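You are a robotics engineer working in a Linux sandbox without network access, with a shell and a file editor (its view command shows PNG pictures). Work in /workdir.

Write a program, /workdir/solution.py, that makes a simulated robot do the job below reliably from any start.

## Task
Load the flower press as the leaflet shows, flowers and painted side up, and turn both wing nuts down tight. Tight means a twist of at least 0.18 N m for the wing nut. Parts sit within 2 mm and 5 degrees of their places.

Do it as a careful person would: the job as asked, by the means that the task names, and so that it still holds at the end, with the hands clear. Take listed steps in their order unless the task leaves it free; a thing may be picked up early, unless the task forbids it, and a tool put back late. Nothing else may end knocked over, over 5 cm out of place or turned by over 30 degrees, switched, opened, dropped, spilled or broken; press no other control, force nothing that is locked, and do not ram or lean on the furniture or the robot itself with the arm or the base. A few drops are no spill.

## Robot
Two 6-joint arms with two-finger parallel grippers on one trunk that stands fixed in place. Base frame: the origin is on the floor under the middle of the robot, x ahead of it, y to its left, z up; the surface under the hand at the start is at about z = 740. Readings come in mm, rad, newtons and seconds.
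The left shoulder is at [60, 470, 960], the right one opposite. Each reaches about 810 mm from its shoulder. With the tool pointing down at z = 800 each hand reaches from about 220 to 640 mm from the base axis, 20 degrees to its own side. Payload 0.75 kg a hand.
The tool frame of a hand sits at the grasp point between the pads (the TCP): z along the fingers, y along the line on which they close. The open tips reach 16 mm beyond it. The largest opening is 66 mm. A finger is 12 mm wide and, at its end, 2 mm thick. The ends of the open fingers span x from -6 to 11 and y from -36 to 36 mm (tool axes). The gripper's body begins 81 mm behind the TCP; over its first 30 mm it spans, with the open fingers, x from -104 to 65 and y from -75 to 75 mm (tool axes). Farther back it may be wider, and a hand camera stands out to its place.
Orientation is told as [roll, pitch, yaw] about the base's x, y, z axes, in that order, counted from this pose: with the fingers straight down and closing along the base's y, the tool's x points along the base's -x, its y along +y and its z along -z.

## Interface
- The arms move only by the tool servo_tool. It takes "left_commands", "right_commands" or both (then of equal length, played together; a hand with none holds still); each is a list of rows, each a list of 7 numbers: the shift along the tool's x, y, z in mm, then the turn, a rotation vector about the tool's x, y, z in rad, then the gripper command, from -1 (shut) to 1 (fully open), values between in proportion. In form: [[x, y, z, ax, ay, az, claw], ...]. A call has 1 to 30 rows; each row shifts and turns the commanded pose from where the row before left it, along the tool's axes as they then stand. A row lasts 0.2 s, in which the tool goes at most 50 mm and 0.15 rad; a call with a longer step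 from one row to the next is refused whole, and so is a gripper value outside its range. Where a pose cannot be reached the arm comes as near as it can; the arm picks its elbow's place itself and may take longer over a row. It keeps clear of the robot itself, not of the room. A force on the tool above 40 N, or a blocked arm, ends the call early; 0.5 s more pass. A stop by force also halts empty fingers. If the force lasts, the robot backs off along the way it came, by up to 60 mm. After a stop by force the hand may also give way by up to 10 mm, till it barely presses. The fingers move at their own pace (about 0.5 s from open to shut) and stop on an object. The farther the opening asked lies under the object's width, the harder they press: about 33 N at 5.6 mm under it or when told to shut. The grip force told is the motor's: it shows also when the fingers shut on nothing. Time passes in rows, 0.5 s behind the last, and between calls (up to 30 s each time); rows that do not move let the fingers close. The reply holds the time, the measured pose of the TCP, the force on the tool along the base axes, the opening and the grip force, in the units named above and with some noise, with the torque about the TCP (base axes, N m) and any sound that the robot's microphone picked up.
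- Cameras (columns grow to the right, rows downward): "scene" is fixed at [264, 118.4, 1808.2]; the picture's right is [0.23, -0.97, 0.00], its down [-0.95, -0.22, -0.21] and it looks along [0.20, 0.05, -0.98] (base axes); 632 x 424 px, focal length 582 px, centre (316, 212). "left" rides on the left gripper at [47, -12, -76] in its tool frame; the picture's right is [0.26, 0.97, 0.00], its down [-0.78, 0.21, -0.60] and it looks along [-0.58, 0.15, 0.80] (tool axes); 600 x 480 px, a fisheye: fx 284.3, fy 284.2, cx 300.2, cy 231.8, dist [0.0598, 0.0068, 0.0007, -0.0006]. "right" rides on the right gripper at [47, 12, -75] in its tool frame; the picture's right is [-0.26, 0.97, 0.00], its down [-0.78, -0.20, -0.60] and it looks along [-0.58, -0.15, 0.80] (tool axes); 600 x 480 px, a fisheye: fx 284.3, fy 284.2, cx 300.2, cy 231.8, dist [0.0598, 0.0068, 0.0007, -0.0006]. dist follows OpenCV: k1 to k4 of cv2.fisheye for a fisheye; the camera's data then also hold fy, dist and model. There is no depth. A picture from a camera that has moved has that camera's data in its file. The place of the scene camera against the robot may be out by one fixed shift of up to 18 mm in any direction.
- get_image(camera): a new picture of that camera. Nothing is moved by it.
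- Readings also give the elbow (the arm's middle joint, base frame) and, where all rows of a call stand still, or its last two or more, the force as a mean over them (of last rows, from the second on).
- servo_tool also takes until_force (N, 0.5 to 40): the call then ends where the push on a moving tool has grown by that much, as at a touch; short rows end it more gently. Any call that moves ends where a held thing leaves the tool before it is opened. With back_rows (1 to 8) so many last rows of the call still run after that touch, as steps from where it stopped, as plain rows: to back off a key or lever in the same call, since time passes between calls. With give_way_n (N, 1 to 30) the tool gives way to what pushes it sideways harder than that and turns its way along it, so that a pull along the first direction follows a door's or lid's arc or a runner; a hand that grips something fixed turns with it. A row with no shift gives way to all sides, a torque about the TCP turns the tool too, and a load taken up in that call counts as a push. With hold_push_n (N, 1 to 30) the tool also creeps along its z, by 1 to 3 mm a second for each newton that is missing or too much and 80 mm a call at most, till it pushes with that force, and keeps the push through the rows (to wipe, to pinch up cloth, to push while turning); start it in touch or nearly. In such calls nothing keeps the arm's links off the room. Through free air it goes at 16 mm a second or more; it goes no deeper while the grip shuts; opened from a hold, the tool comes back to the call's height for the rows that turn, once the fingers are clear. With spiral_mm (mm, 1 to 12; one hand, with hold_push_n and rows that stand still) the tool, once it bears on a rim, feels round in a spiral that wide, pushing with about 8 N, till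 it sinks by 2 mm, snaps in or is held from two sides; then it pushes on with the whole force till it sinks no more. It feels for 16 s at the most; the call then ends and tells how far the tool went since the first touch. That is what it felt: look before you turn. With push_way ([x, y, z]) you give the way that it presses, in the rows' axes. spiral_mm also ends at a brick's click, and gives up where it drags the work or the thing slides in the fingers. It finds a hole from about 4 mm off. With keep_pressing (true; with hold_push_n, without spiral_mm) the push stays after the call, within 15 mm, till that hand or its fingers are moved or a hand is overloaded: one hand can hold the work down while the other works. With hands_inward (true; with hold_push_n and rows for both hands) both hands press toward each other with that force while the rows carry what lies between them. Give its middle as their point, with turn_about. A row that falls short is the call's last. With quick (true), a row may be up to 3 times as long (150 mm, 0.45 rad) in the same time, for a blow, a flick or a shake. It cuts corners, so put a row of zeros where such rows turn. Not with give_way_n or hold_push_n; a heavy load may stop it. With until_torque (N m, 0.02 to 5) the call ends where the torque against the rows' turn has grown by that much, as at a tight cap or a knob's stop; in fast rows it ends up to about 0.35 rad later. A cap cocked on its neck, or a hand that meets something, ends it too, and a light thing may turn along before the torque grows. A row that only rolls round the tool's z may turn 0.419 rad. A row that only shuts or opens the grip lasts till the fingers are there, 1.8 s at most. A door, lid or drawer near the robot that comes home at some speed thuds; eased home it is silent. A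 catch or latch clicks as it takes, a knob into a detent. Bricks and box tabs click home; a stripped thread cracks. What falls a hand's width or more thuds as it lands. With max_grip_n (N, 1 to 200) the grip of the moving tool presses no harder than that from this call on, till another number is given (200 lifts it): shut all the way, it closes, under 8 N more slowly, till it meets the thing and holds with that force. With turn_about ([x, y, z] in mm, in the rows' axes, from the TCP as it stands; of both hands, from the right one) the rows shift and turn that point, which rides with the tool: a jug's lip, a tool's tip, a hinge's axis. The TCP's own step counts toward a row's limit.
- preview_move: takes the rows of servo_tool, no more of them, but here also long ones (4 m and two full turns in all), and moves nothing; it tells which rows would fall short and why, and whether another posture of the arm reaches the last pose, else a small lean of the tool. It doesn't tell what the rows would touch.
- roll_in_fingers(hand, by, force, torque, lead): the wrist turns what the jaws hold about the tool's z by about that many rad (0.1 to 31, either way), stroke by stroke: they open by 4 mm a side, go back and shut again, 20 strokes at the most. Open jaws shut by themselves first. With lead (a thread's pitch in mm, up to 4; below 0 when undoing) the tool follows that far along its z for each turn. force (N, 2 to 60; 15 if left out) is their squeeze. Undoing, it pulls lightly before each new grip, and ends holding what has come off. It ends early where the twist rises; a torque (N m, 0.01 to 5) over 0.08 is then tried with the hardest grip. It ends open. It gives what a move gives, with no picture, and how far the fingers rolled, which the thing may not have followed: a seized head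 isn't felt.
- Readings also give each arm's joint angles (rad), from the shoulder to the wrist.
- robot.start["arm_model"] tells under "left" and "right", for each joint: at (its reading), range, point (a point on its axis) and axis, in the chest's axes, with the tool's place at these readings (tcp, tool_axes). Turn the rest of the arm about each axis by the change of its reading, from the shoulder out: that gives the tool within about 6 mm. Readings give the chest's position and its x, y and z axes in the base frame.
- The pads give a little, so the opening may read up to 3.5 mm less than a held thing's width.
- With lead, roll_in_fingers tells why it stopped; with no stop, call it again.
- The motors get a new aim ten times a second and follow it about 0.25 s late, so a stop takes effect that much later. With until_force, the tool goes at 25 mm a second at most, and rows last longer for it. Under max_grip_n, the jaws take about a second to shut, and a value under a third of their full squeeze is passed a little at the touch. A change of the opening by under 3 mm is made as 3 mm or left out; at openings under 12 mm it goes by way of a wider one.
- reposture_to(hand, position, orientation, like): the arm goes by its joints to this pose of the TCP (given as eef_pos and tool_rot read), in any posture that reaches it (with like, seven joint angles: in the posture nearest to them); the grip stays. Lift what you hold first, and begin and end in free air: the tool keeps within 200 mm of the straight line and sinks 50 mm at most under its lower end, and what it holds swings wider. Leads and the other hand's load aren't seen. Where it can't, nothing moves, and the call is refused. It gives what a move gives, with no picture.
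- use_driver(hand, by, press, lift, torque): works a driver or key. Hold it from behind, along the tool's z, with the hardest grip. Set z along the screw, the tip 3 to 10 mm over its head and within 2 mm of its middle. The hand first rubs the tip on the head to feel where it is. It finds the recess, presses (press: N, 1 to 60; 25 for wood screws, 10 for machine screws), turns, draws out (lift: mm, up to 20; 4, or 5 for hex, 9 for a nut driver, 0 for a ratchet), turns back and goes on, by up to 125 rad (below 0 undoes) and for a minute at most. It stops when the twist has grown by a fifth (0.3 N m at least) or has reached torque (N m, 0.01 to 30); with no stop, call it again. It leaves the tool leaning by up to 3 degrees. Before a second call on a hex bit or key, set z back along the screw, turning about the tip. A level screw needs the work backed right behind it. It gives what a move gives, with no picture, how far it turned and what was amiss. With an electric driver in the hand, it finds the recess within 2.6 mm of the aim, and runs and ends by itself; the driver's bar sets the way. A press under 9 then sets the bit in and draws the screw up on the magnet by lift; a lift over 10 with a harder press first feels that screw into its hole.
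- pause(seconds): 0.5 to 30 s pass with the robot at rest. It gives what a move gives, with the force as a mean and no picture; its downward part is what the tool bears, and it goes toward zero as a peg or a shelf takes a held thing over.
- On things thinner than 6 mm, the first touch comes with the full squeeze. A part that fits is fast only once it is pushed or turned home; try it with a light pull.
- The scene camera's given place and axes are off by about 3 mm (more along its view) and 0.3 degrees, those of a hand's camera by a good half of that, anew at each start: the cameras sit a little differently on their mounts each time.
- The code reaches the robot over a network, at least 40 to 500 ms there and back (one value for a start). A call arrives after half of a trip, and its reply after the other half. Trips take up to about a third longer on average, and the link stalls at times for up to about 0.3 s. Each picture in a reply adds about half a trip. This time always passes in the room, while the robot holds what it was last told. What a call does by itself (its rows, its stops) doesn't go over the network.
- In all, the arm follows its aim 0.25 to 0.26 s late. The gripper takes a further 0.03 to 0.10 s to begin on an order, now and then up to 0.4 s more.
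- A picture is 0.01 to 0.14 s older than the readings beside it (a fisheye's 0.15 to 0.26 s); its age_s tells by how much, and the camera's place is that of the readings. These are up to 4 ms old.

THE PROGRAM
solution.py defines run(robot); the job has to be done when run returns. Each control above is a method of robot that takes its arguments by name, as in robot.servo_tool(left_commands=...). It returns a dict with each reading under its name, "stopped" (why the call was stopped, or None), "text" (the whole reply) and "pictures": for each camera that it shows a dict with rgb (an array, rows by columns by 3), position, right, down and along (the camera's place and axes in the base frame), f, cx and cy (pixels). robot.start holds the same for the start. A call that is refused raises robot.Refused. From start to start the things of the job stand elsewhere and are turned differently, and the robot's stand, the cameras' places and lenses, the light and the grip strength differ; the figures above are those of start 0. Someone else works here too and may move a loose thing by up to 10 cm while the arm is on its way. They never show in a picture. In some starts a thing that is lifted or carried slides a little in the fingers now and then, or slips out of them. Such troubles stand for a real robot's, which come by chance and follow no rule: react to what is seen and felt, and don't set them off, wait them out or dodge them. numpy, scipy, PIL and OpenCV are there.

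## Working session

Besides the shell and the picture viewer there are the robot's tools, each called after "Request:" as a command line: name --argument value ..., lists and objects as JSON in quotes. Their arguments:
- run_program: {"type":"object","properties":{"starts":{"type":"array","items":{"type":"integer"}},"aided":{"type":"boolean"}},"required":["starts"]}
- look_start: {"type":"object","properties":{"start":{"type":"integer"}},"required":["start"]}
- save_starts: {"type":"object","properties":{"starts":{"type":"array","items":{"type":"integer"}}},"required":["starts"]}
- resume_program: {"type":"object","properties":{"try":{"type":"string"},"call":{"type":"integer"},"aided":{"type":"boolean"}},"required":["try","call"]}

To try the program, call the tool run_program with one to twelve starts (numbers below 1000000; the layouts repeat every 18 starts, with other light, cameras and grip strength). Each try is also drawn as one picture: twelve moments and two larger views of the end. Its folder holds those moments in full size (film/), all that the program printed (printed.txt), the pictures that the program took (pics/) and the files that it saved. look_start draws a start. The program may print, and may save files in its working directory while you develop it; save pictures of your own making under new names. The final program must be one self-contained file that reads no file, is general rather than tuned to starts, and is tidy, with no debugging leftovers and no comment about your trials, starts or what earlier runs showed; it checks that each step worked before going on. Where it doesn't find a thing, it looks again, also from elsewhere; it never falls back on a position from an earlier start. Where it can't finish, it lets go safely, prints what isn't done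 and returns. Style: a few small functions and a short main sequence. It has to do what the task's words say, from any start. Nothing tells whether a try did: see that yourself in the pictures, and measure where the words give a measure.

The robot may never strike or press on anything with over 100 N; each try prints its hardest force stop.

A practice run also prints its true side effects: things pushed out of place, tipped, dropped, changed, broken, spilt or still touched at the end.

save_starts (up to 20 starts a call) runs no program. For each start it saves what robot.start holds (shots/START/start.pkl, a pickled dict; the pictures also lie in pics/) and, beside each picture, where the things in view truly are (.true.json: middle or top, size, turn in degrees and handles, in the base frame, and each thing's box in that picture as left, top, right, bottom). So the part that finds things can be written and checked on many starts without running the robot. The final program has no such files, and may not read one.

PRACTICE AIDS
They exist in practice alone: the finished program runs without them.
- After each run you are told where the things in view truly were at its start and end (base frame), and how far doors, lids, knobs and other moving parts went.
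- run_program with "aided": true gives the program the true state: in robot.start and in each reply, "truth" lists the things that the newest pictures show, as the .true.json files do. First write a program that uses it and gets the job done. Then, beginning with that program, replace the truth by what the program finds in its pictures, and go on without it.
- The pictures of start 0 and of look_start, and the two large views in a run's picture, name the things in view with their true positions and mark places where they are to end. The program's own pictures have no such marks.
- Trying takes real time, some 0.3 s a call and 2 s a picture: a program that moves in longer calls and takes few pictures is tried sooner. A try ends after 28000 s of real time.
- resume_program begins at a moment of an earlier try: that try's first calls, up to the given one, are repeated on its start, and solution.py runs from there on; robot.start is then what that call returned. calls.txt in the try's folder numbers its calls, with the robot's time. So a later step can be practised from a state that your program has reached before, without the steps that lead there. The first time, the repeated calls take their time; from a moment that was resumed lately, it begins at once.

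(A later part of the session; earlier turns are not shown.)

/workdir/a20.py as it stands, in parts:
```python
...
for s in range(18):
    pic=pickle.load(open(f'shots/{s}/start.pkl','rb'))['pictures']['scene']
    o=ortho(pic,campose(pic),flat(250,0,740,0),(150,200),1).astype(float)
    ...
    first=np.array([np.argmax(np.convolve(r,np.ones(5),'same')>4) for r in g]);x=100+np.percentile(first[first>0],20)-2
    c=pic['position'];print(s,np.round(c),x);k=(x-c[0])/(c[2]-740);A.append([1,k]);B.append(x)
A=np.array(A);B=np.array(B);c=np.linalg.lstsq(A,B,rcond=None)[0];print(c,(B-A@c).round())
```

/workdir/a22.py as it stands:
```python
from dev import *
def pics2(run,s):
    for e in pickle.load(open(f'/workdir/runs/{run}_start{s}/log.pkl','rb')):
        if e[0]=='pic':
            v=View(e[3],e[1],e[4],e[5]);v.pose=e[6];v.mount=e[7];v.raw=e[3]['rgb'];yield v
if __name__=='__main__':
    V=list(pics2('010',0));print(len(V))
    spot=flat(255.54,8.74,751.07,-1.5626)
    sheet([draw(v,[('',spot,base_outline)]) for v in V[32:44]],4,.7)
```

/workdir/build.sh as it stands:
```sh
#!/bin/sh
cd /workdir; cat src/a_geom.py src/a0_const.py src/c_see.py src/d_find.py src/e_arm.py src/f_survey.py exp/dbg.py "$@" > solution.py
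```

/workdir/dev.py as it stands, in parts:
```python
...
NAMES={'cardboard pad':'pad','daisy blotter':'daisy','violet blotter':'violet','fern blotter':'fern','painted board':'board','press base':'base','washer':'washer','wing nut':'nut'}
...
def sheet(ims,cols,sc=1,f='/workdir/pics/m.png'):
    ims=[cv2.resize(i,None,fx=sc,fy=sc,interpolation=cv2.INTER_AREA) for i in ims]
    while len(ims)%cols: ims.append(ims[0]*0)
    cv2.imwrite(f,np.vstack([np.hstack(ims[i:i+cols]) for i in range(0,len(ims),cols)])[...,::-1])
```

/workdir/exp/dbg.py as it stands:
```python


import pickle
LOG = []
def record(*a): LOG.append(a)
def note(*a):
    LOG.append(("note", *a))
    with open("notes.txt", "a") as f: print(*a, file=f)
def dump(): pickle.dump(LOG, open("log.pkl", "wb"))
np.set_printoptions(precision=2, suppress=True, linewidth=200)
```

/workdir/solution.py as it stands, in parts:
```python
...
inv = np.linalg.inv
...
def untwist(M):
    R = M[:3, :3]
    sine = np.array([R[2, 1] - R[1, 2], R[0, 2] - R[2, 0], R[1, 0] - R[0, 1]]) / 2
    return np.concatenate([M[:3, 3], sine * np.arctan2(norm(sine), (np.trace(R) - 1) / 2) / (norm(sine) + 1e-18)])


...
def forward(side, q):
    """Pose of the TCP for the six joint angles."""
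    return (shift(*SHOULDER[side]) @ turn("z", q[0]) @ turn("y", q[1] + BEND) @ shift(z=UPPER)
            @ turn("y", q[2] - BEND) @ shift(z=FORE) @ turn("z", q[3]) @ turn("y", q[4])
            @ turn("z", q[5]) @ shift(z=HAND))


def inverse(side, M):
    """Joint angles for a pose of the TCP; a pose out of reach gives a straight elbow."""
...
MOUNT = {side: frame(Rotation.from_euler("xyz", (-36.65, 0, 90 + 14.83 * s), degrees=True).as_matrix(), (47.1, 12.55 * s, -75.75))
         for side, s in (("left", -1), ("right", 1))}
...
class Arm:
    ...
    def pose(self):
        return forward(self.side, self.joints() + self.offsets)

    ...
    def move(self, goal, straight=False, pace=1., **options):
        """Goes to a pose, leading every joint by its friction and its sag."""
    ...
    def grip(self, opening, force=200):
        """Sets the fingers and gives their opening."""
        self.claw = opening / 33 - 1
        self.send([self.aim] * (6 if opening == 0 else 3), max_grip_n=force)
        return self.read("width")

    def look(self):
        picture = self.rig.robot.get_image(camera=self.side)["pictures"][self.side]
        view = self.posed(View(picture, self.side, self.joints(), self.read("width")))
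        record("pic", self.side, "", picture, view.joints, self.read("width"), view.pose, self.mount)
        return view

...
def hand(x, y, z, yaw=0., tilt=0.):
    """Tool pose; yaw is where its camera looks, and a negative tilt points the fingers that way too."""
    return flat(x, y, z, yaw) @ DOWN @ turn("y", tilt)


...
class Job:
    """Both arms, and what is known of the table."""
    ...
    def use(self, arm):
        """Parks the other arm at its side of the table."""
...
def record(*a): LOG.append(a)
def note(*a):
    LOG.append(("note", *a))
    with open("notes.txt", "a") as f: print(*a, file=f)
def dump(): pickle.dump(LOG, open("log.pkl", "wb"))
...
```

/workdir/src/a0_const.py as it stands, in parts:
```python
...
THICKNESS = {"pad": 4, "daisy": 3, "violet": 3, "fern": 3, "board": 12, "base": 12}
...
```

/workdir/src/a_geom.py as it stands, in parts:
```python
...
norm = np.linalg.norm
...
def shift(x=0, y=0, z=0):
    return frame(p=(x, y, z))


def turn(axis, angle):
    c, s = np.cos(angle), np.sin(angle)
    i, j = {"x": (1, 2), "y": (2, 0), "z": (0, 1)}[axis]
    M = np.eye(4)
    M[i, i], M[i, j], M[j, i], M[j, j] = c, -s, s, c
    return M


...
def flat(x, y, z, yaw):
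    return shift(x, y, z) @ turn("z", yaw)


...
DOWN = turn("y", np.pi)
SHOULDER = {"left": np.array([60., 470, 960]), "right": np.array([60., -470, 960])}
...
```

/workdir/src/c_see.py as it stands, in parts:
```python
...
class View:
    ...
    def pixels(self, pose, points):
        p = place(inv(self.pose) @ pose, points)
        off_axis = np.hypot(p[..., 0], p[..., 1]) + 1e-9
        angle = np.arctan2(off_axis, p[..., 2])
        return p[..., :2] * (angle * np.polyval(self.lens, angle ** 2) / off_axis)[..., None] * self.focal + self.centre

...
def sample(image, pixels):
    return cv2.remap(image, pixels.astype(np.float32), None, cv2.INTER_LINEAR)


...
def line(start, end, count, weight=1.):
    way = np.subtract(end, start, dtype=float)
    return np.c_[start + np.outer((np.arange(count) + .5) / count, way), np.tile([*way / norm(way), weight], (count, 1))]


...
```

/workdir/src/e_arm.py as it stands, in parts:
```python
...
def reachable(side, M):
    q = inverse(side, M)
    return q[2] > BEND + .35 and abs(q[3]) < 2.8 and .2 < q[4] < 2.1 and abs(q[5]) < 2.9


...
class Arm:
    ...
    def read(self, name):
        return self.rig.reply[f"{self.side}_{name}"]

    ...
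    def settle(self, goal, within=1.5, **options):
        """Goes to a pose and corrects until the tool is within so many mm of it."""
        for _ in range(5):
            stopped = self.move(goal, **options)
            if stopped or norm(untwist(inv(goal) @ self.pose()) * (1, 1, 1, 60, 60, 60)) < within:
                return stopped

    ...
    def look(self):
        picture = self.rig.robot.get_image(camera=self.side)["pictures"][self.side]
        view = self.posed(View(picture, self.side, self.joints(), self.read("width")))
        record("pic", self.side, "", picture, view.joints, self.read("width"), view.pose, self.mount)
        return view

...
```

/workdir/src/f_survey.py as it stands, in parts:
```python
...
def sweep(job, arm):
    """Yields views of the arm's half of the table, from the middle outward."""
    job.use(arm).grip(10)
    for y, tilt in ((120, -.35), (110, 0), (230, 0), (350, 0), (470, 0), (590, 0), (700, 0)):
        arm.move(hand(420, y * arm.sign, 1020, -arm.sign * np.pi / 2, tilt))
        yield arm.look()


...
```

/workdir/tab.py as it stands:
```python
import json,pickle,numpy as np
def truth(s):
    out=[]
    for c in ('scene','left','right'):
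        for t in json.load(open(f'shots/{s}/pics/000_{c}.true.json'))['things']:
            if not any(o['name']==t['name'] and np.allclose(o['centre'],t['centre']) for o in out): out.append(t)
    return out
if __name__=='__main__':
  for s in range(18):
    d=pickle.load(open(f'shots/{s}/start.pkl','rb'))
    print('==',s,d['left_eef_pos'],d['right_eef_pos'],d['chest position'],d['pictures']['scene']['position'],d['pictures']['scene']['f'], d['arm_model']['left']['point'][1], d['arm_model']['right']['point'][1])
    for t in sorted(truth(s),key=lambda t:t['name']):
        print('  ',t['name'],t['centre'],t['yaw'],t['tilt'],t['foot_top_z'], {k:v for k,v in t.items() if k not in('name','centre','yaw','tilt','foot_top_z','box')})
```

View /workdir/pics/m.png

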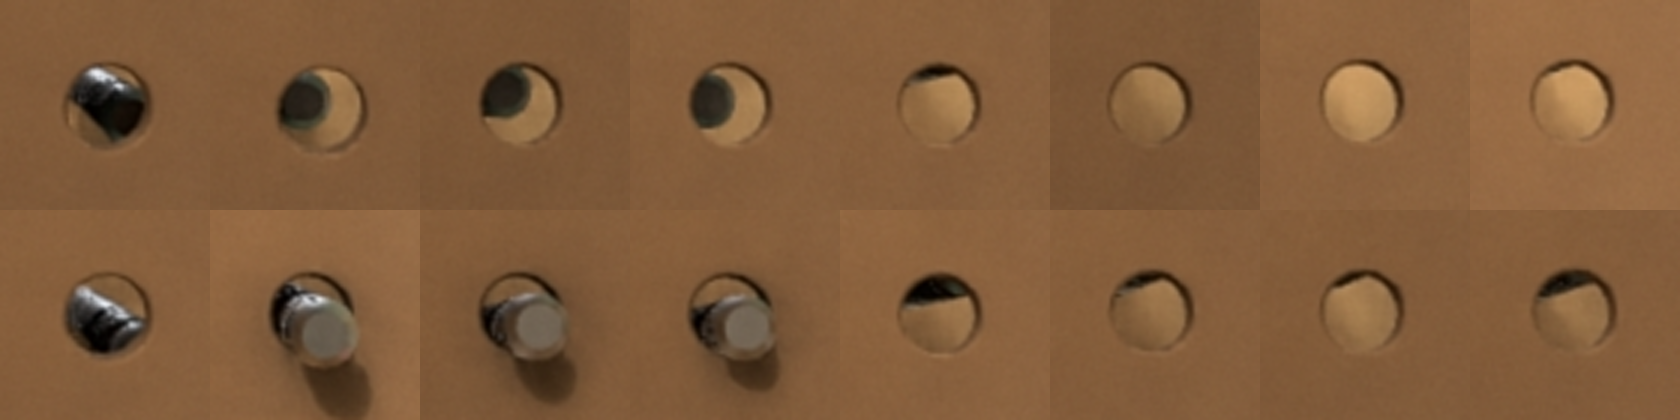

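```bash
cd /workdir
cat > a24.py <<'E'
from dev import *
exec(open('src/e_arm.py').read())
def G(dx,z,tilt,depth): return shift(-dx,0,z)@DOWN@turn('y',tilt)@shift(z=-depth)
def ok(side,M): return reachable(side,M)
for s in range(18):
    out=[]
    for t in sorted(truth(s),key=lambda t:t['name']):
        k=NAMES.get(t['name'])
        if not k: continue
        x,y,_=t['centre'];yaw=np.radians(t['yaw']);top=t['foot_top_z'][1]
        if k in THICKNESS:
            r=None
            for tilt in range(0,-61,-5):
                for side in SHOULDER:
                    for f in (0,np.pi):
                        M=flat(x,y,top,yaw+f)@G(28,-2,np.radians(tilt),10)
                        if ok(side,M) and ok(side,shift(z=25)@M) and r is None: r=f'{side[0]}{-tilt}'
            if r not in('l0','r0'): out.append(f'{k}({x:.0f},{y:.0f},{t["yaw"]:.0f}):{r}')
        else:
            d=min(norm(SHOULDER[a][:2]-(x,y)) for a in SHOULDER)
            out.append(f'{k[0]}({x:.0f},{y:.0f},{t["yaw"]:.0f})d{d:.0f}')
    print(s,*out)
print(truth(0)[0]);print([t for t in truth(0) if t['name']=='wing nut'][0]); print(sorted({t['name'] for s in range(18) for t in truth(s)}))
E
python a24.py
```

```text
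0 fern(526,1,0):l20 base(584,164,34):l5 w(438,198,-88)d466 w(343,98,-95)d467 n(428,77,176)d538 n(306,-7,52)d524
1 base(523,31,-143):r20 w(390,104,-93)d493 w(387,9,-91)d565 n(293,60,-63)d472 n(343,-92,-23)d472
2 fern(574,-67,8):r15 base(603,96,-102):None w(498,137,-109)d550 w(377,124,-73)d469 n(514,12,146)d645 n(266,186,174)d351
3 fern(576,-105,-7):r10 base(552,28,5):l25 w(340,-30,-73)d522 w(400,-24,-90)d561 n(393,263,-164)d392 n(321,210,139)d368
4 fern(577,-117,6):r5 base(606,59,40):r45 w(376,61,-107)d517 w(482,45,-105)d599 n(474,103,91)d553 n(361,196,-134)d407
5 base(493,27,103):l5 w(371,49,-115)d523 w(389,-65,-75)d522 n(294,264,12)d312 n(537,-99,92)d604
6 fern(568,-74,-6):r15 base(615,98,-138):r55 w(481,147,-94)d531 w(457,49,-85)d579 n(408,95,90)d512 n(386,4,156)d569
7 fern(553,-46,4):r15 w(586,172,-73)d605 w(465,165,-70)d507 n(640,124,-178)d675 n(325,-41,-149)d504
8 base(551,-50,-19):r30 w(370,47,-114)d524 w(396,-44,-99)d543 n(352,212,122)d390 n(299,102,69)d439
9 base(466,6,-88):l5 w(349,40,-62)d518 w(361,-30,-88)d533 n(587,-53,-81)d672 n(390,131,-7)d473
10 fern(586,-50,-17):l45 w(357,167,-73)d424 w(445,139,-84)d508 n(257,28,7)d484 n(255,225,-113)d313
11 fern(549,-14,-3):r25 w(422,236,-73)d431 w(416,89,-91)d521 n(405,-62,21)d534 n(559,54,-173)d650
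12 fern(598,-90,-13):r25 board(723,-349,175):r15 base(620,113,-118):None w(392,67,-86)d522 w(484,97,-68)d565 n(360,-21,-144)d540 n(419,293,120)d400
13 fern(556,-63,10):r10 base(646,124,-100):None w(534,101,-108)d601 w(395,105,-63)d495 n(414,279,93)d402 n(312,94,77)d453
14 w(463,251,-102)d459 w(453,149,-106)d507 n(647,128,-64)d679 n(684,246,-164)d663
15 w(339,146,-86)d428 w(398,80,-88)d516 n(329,367,-119)d288 n(412,189,-45)d450
16 base(555,1,72):r25 w(361,84,-85)d489 w(418,-34,-80)d564 n(334,-80,164)d477 n(276,-79,80)d447
17 board(677,-396,139):r5 w(399,80,-98)d517 w(450,24,-93)d592 n(617,120,77)d658 n(323,-15,-50)d526
{'name': 'press base', 'centre': [584.0, 164.0, 771.0], 'size': [170.0, 54.0, 62.0], 'yaw': 34.0, 'tilt': 0, 'foot_top_z': [740.0, 802.0], 'box': [306, 112, 364, 198]}
{'name': 'wing nut', 'centre': [428.0, 77.0, 747.0], 'size': [34.0, 14.0, 18.0], 'yaw': 176.0, 'tilt': 90, 'foot_top_z': [740.0, 754.0], 'box': [355, 237, 367, 255]}
['cardboard pad', 'daisy blotter', 'drying rest', 'fern blotter', 'painted board', 'press base', 'violet blotter', 'washer', 'washer rest', 'wing nut']
```

```bash
cd /workdir && cat > a25.py <<'E'
from dev import *
ims=[]
for s in (2,7,9,10,12,13,14,15,17):
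    p=pickle.load(open(f'shots/{s}/start.pkl','rb'))['pictures']['scene']
    y,x=np.meshgrid(np.arange(700,-700,-2.5),np.arange(1000,150,-2.5))
    P=np.dstack([x,y,0*x+745])-p['position'];R=np.array([p['right'],p['down'],p['along']]);c=P@R.T
    im=sample(p['rgb'],c[...,:2]/c[...,2:]*p['f']+(p['cx'],p['cy'])).copy()
    for X in range(200,1000,100): cv2.line(im,(0,int((1000-X)/2.5)),(12,int((1000-X)/2.5)),(255,0,0),1);cv2.putText(im,str(X),(12,int((1000-X)/2.5)),0,.35,(255,0,0))
    cv2.putText(im,str(s),(500,20),0,.7,(255,0,0),2);ims.append(im)
sheet(ims,3)
E
python a25.py
```

```text
(no output)
```

View /workdir/pics/m.png

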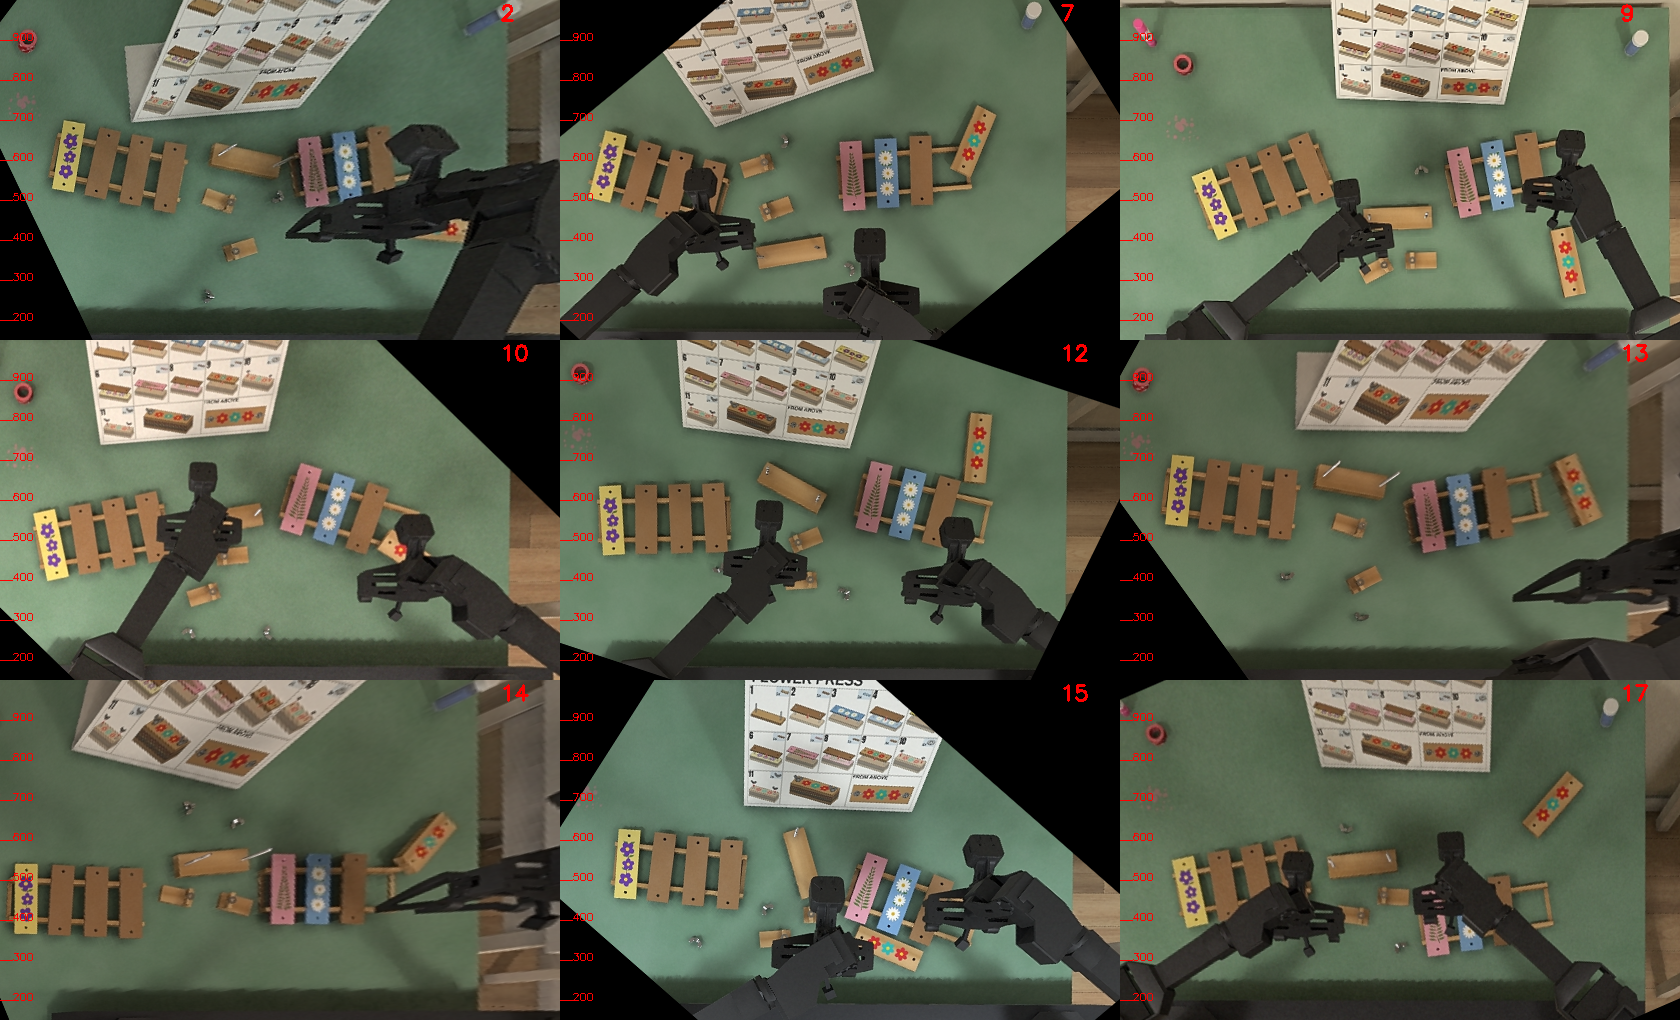

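```bash
cd /workdir
cat > a26.py <<'E'
from dev import *
M=[e for s in (0,10) for e in pickle.load(open(f'runs/010_start{s}/log.pkl','rb')) if e[0]=='move']
D=np.array([(e[3]-e[2])*1e3 for e in M]);R=np.array([(e[4]-e[2])*1e3 for e in M])
for j in range(6):
    print('joint',j)
    for lo,hi in((0,1),(1,2),(2,3),(3,5),(5,10),(10,40),(40,9999)):
        k=(abs(D[:,j])>=lo)&(abs(D[:,j])<hi);e=((R-D)[:,j]*np.sign(D[:,j]))[k]
        if k.sum(): print(f'  {lo}-{hi}: n={k.sum()} over {np.median(e):.1f} sd {e.std():.1f}',end=';')
    print()
E
python a26.py
```

```text
joint 0
  0-1: n=56 over 0.0 sd 1.1;  1-2: n=17 over -0.5 sd 1.1;  2-3: n=7 over -0.1 sd 1.2;  3-5: n=5 over -0.2 sd 3.4;  5-10: n=8 over -0.1 sd 2.2;  10-40: n=5 over 1.0 sd 1.6;  40-9999: n=101 over -0.5 sd 2.8;
joint 1
  0-1: n=5 over -0.5 sd 0.2;  1-2: n=6 over -2.0 sd 1.6;  2-3: n=10 over -2.0 sd 1.2;  3-5: n=9 over -2.3 sd 1.6;  5-10: n=4 over -3.5 sd 2.3;  10-40: n=20 over -1.3 sd 5.0;  40-9999: n=145 over -1.3 sd 6.5;
joint 2
  0-1: n=15 over -0.6 sd 2.8;  1-2: n=12 over -0.8 sd 2.2;  2-3: n=5 over 0.7 sd 2.7;  3-5: n=7 over 0.2 sd 1.8;  5-10: n=13 over 0.5 sd 3.9;  10-40: n=31 over -0.3 sd 4.2;  40-9999: n=116 over -0.7 sd 6.7;
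joint 3
  0-1: n=52 over 0.3 sd 2.0;  1-2: n=29 over 0.3 sd 1.6;  2-3: n=20 over 1.0 sd 2.0;  3-5: n=16 over 2.4 sd 2.3;  5-10: n=20 over 0.6 sd 2.3;  10-40: n=16 over 1.9 sd 3.1;  40-9999: n=46 over 0.7 sd 2.4;
joint 4
  0-1: n=8 over -1.5 sd 1.8;  1-2: n=9 over -0.7 sd 1.9;  2-3: n=10 over 0.4 sd 3.1;  3-5: n=14 over 0.2 sd 4.9;  5-10: n=14 over 2.5 sd 3.2;  10-40: n=34 over 0.6 sd 5.6;  40-9999: n=110 over 0.3 sd 4.2;
joint 5
  0-1: n=27 over -0.7 sd 2.9;  1-2: n=14 over 1.2 sd 2.4;  2-3: n=19 over 0.9 sd 2.6;  3-5: n=14 over 1.0 sd 4.0;  5-10: n=12 over 2.8 sd 3.2;  10-40: n=6 over -0.4 sd 1.9;  40-9999: n=107 over 0.2 sd 3.6;
```

```bash
cd /workdir && cat > exp/e9.py <<'E'


def body(robot):
    job = Job(robot)
    L, R = job.arms
    job.use(L)
    L.move(hand(330, 150, 950))
    first = True
    for side, arm in (("left", L),):
        for y in (200, 70, 0, -70):
            for z in (770, 850):
                out = []
                for yaw in range(-180, 180, 45):
                    best = None
                    for x in (280, 260, 245, 230, 215, 200):
                        M = hand(x, y, z, np.radians(yaw))
                        if not reachable(side, M): best = 'q'; break
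                        q0, q1 = arm.aim, inverse(side, M)
                        P = [forward(side, q0 + t * (q1 - q0)) for t in np.linspace(0, 1, 5)]
                        r = robot.preview_move(left_commands=[[*untwist(inv(a) @ b).tolist(), 1] for a, b in zip(P, P[1:])])
                        if first: note(r.keys(), r["text"]); first = False
                        record("preview", x, y, z, yaw, r["text"])
                        if "short" in r["text"] and "none" not in r["text"].lower()[:80]:
                            pass
                    out.append(best)
    # the left hand seen from the side by the right camera
    L.grip(34)
    L.move(hand(330, 60, 900, 0))
    for M in (hand(330, -60, 915, np.pi / 2, -.9), hand(330, -150, 960, np.pi / 2, -.9)):
        R.move(M); R.look(); record("left", L.pose())
    L.move(hand(330, 60, 900, -np.pi / 2))
    R.look(); record("left", L.pose())

def run(robot):
    try: body(robot)
    finally: dump()
E
./build.sh exp/e9.py; python - <<'E'
exec(open('/workdir/solution.py').read())
for M in (hand(330, -60, 915, np.pi / 2, -.9), hand(330, -150, 960, np.pi / 2, -.9)): print(inverse('right',M),reachable('right',M),(M@MOUNT['right'])[:3,2:].T)
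E
```

```text
[ 0.75  0.28  1.99  1.34  0.63 -1.88] True [[   0.15    0.99   -0.05]
 [ 317.45 -148.61  925.19]]
[ 0.54  0.04  2.15  1.18  0.81 -1.84] True [[   0.15    0.99   -0.05]
 [ 317.45 -238.61  970.19]]
```

Request:
run_program --starts '[1]' --aided true

```text
start 1: the program crashed; ended at 93 s after 382 calls; force stops 0; side effects: none; picture: runs/011_start1/film.png
truly, at the start (base frame, mm): press base middle [523.0, 31.0, 771.0], turned -143.0 degrees; cardboard pad middle [551.0, 264.0, 756.0], turned 20.0 degrees; daisy blotter middle [523.0, -222.0, 755.0], turned -8.0 degrees; cardboard pad middle [514.0, -307.0, 756.0], turned -9.0 degrees; violet blotter middle [473.0, 507.0, 755.0], turned 20.0 degrees; cardboard pad middle [525.0, 345.0, 756.0], turned 19.0 degrees; fern blotter middle [531.0, -137.0, 755.0], turned -7.0 degrees; cardboard pad middle [499.0, 426.0, 756.0], turned 17.0 degrees; painted board middle [513.0, -486.0, 754.0], turned -103.0 degrees; washer middle [390.0, 104.0, 755.0], turned -93.0 degrees; washer middle [387.0, 9.0, 755.0], turned -91.0 degrees; wing nut middle [293.0, 60.0, 747.0], turned -63.0 degrees; wing nut middle [343.0, -92.0, 747.0], turned -23.0 degrees; washer rest middle [392.0, 126.0, 747.0], turned -93.0 degrees; washer rest middle [386.0, -13.0, 747.0], turned -91.0 degrees; drying rest middle [519.0, -264.0, 747.0], turned -96.0 degrees
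truly, at the end (base frame, mm): press base middle [523.0, 31.0, 771.0], turned -143.0 degrees; cardboard pad middle [551.0, 264.0, 756.0], turned 20.0 degrees; daisy blotter middle [523.0, -222.0, 755.0], turned -8.0 degrees; cardboard pad middle [514.0, -307.0, 756.0], turned -9.0 degrees; violet blotter middle [473.0, 507.0, 755.0], turned 20.0 degrees; cardboard pad middle [525.0, 345.0, 756.0], turned 19.0 degrees; fern blotter middle [531.0, -137.0, 755.0], turned -7.0 degrees; cardboard pad middle [499.0, 426.0, 756.0], turned 17.0 degrees; painted board middle [513.0, -486.0, 754.0], turned -103.0 degrees; washer middle [390.0, 104.0, 755.0], turned -93.0 degrees; washer middle [387.0, 9.0, 755.0], turned -91.0 degrees; wing nut middle [293.0, 60.0, 747.0], turned -63.0 degrees; wing nut middle [343.0, -92.0, 747.0], turned -23.0 degrees; washer rest middle [392.0, 126.0, 747.0], turned -93.0 degrees; washer rest middle [386.0, -13.0, 747.0], turned -91.0 degrees; drying rest middle [519.0, -264.0, 747.0], turned -96.0 degrees
Traceback (most recent call last):
  File "solution.py", line 643, in run
    finally: dump()
             ~~~~^^
  File "solution.py", line 606, in dump
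    def dump(): pickle.dump(LOG, open("log.pkl", "wb"))
                ~~~~~~~~~~~^^^^^^^^^^^^^^^^^^^^^^^^^^^^
TypeError: cannot pickle 'dict_keys' object
```

```bash
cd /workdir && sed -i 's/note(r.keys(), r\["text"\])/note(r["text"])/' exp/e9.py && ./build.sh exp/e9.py
```

```text
(no output)
```

Request:
run_program --starts '[1]' --aided true

```text
start 1: the program ran to its end; ended at 94 s after 382 calls; force stops 0; side effects: none; picture: runs/012_start1/film.png
truly, at the start (base frame, mm): press base middle [523.0, 31.0, 771.0], turned -143.0 degrees; cardboard pad middle [551.0, 264.0, 756.0], turned 20.0 degrees; daisy blotter middle [523.0, -222.0, 755.0], turned -8.0 degrees; cardboard pad middle [514.0, -307.0, 756.0], turned -9.0 degrees; violet blotter middle [473.0, 507.0, 755.0], turned 20.0 degrees; cardboard pad middle [525.0, 345.0, 756.0], turned 19.0 degrees; fern blotter middle [531.0, -137.0, 755.0], turned -7.0 degrees; cardboard pad middle [499.0, 426.0, 756.0], turned 17.0 degrees; painted board middle [513.0, -486.0, 754.0], turned -103.0 degrees; washer middle [390.0, 104.0, 755.0], turned -93.0 degrees; washer middle [387.0, 9.0, 755.0], turned -91.0 degrees; wing nut middle [293.0, 60.0, 747.0], turned -63.0 degrees; wing nut middle [343.0, -92.0, 747.0], turned -23.0 degrees; washer rest middle [392.0, 126.0, 747.0], turned -93.0 degrees; washer rest middle [386.0, -13.0, 747.0], turned -91.0 degrees; drying rest middle [519.0, -264.0, 747.0], turned -96.0 degrees
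truly, at the end (base frame, mm): press base middle [523.0, 31.0, 771.0], turned -143.0 degrees; cardboard pad middle [551.0, 264.0, 756.0], turned 20.0 degrees; daisy blotter middle [523.0, -222.0, 755.0], turned -8.0 degrees; cardboard pad middle [514.0, -307.0, 756.0], turned -9.0 degrees; violet blotter middle [473.0, 507.0, 755.0], turned 20.0 degrees; cardboard pad middle [525.0, 345.0, 756.0], turned 19.0 degrees; fern blotter middle [531.0, -137.0, 755.0], turned -7.0 degrees; cardboard pad middle [499.0, 426.0, 756.0], turned 17.0 degrees; painted board middle [513.0, -486.0, 754.0], turned -103.0 degrees; washer middle [390.0, 104.0, 755.0], turned -93.0 degrees; washer middle [387.0, 9.0, 755.0], turned -91.0 degrees; wing nut middle [293.0, 60.0, 747.0], turned -63.0 degrees; wing nut middle [343.0, -92.0, 747.0], turned -23.0 degrees; washer rest middle [392.0, 126.0, 747.0], turned -93.0 degrees; washer rest middle [386.0, -13.0, 747.0], turned -91.0 degrees; drying rest middle [519.0, -264.0, 747.0], turned -96.0 degrees
```

```bash
cd /workdir && cat > a27.py <<'E'
from a22 import *
L=pickle.load(open('runs/012_start1/log.pkl','rb'))
P=[e for e in L if e[0]=='preview']
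import collections
print(list(collections.OrderedDict.fromkeys(e[5][:400] for e in P))[:4])
for y in (200,70,0,-70):
  for z in (770,850):
    print(y,z,[min([e[1] for e in P if e[2:5]==(y,z,yaw) and e[5]=='every row is in reach'],default=None) for yaw in range(-180,180,45)])
V=list(pics2('012',1));T=[e[1] for e in L if e[0]=='left']
ims=[]
for v,t in zip(V,T):
    im=cv2.resize(v.raw,None,fx=1.5,fy=1.5);im=(255*(im/255.)**.55).astype(np.uint8)
    ims.append(im)
sheet(ims,3,.62)
E
python a27.py
```

```text
['every row is in reach', "left hand would fall short: row 4 (row 4: the arm would meet the robot's body; short by 46.0 mm and 0.611 rad; no clear posture reaches the last pose from here; it does with the tool turned by [-0.192, 0.192, 0.0] rad about the base axes)", "left hand would fall short: row 4 (row 4: the arm would meet the robot's body; short by 22.0 mm and 0.227 rad; no clear posture reaches the last pose from here; it does with the tool turned by [0.192, 0.192, 0.0] rad about the base axes)", "left hand would fall short: row 4 (row 4: the arm would meet the robot's body; short by 42.0 mm and 0.436 rad; no clear posture reaches the last pose from here; it does with the tool turned by [0.0, 0.524, 0.0] rad about the base axes)"]
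200 770 [215, 245, 245, 245, 215, 245, 245, None]
200 850 [200, 215, 215, 215, 200, 215, 215, None]
70 770 [215, 245, 245, 245, 215, 245, 245, 245]
70 850 [200, 215, 215, 215, 200, 215, 215, 215]
0 770 [215, 245, 245, 245, 215, 245, 245, 245]
0 850 [200, 215, 215, 215, 200, 215, 215, 215]
-70 770 [215, 245, 245, 245, 215, 245, 245, 245]
-70 850 [200, 215, 215, 215, 200, 215, 215, 215]
```

View /workdir/pics/m.png

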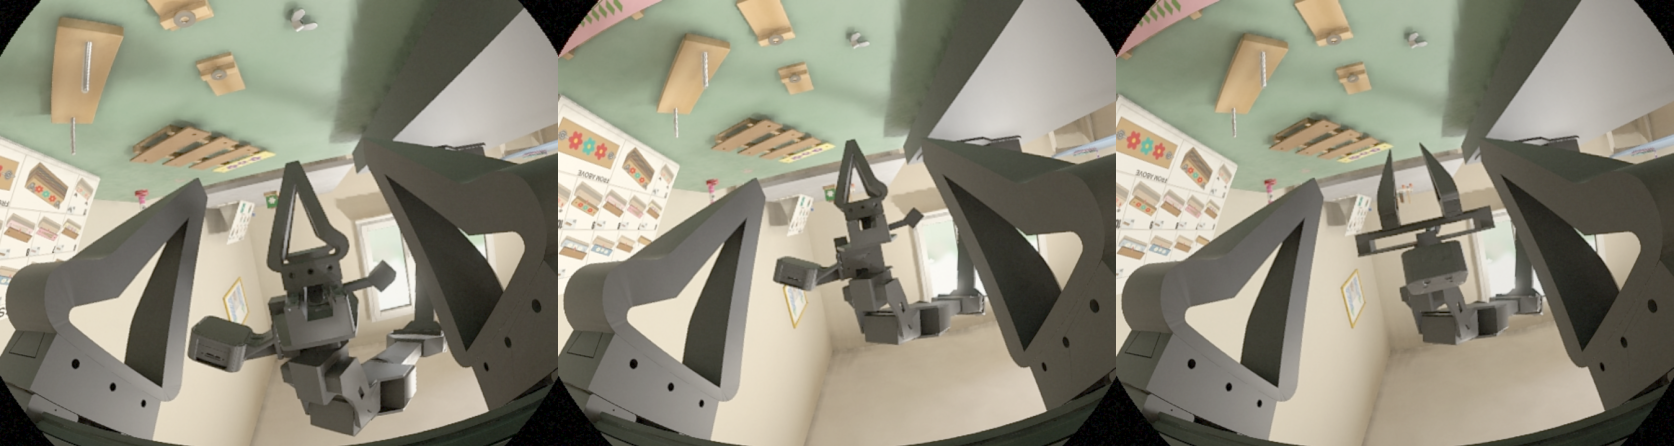

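```bash
cd /workdir && cat > a28.py <<'E'
from a22 import *
L=pickle.load(open('runs/012_start1/log.pkl','rb'))
V=list(pics2('012',1));T=[e[1] for e in L if e[0]=='left']
def rect(v,M,P,s):
    im=sample(v.raw,v.pixels(M,P));return (255*(im/255.)**.55).astype(np.uint8).copy()
s=.25
x,z=np.meshgrid(np.arange(-130,90,s),np.arange(-150,40,s))
ims=[]
for v,M,P in((V[0],T[0],np.dstack([x,0*x-8,z])),(V[2],T[2],np.dstack([0*x,x+20,z]))):
    im=rect(v,M,P,s)
    for k in range(0,900,80): cv2.line(im,(k+40,0),(k+40,760),(255,0,0),1);cv2.line(im,(0,k+40),(880,k+40),(255,0,0),1)
    ims.append(im)
sheet(ims,2,.9)
E
python a28.py
```

```text
(no output)
```

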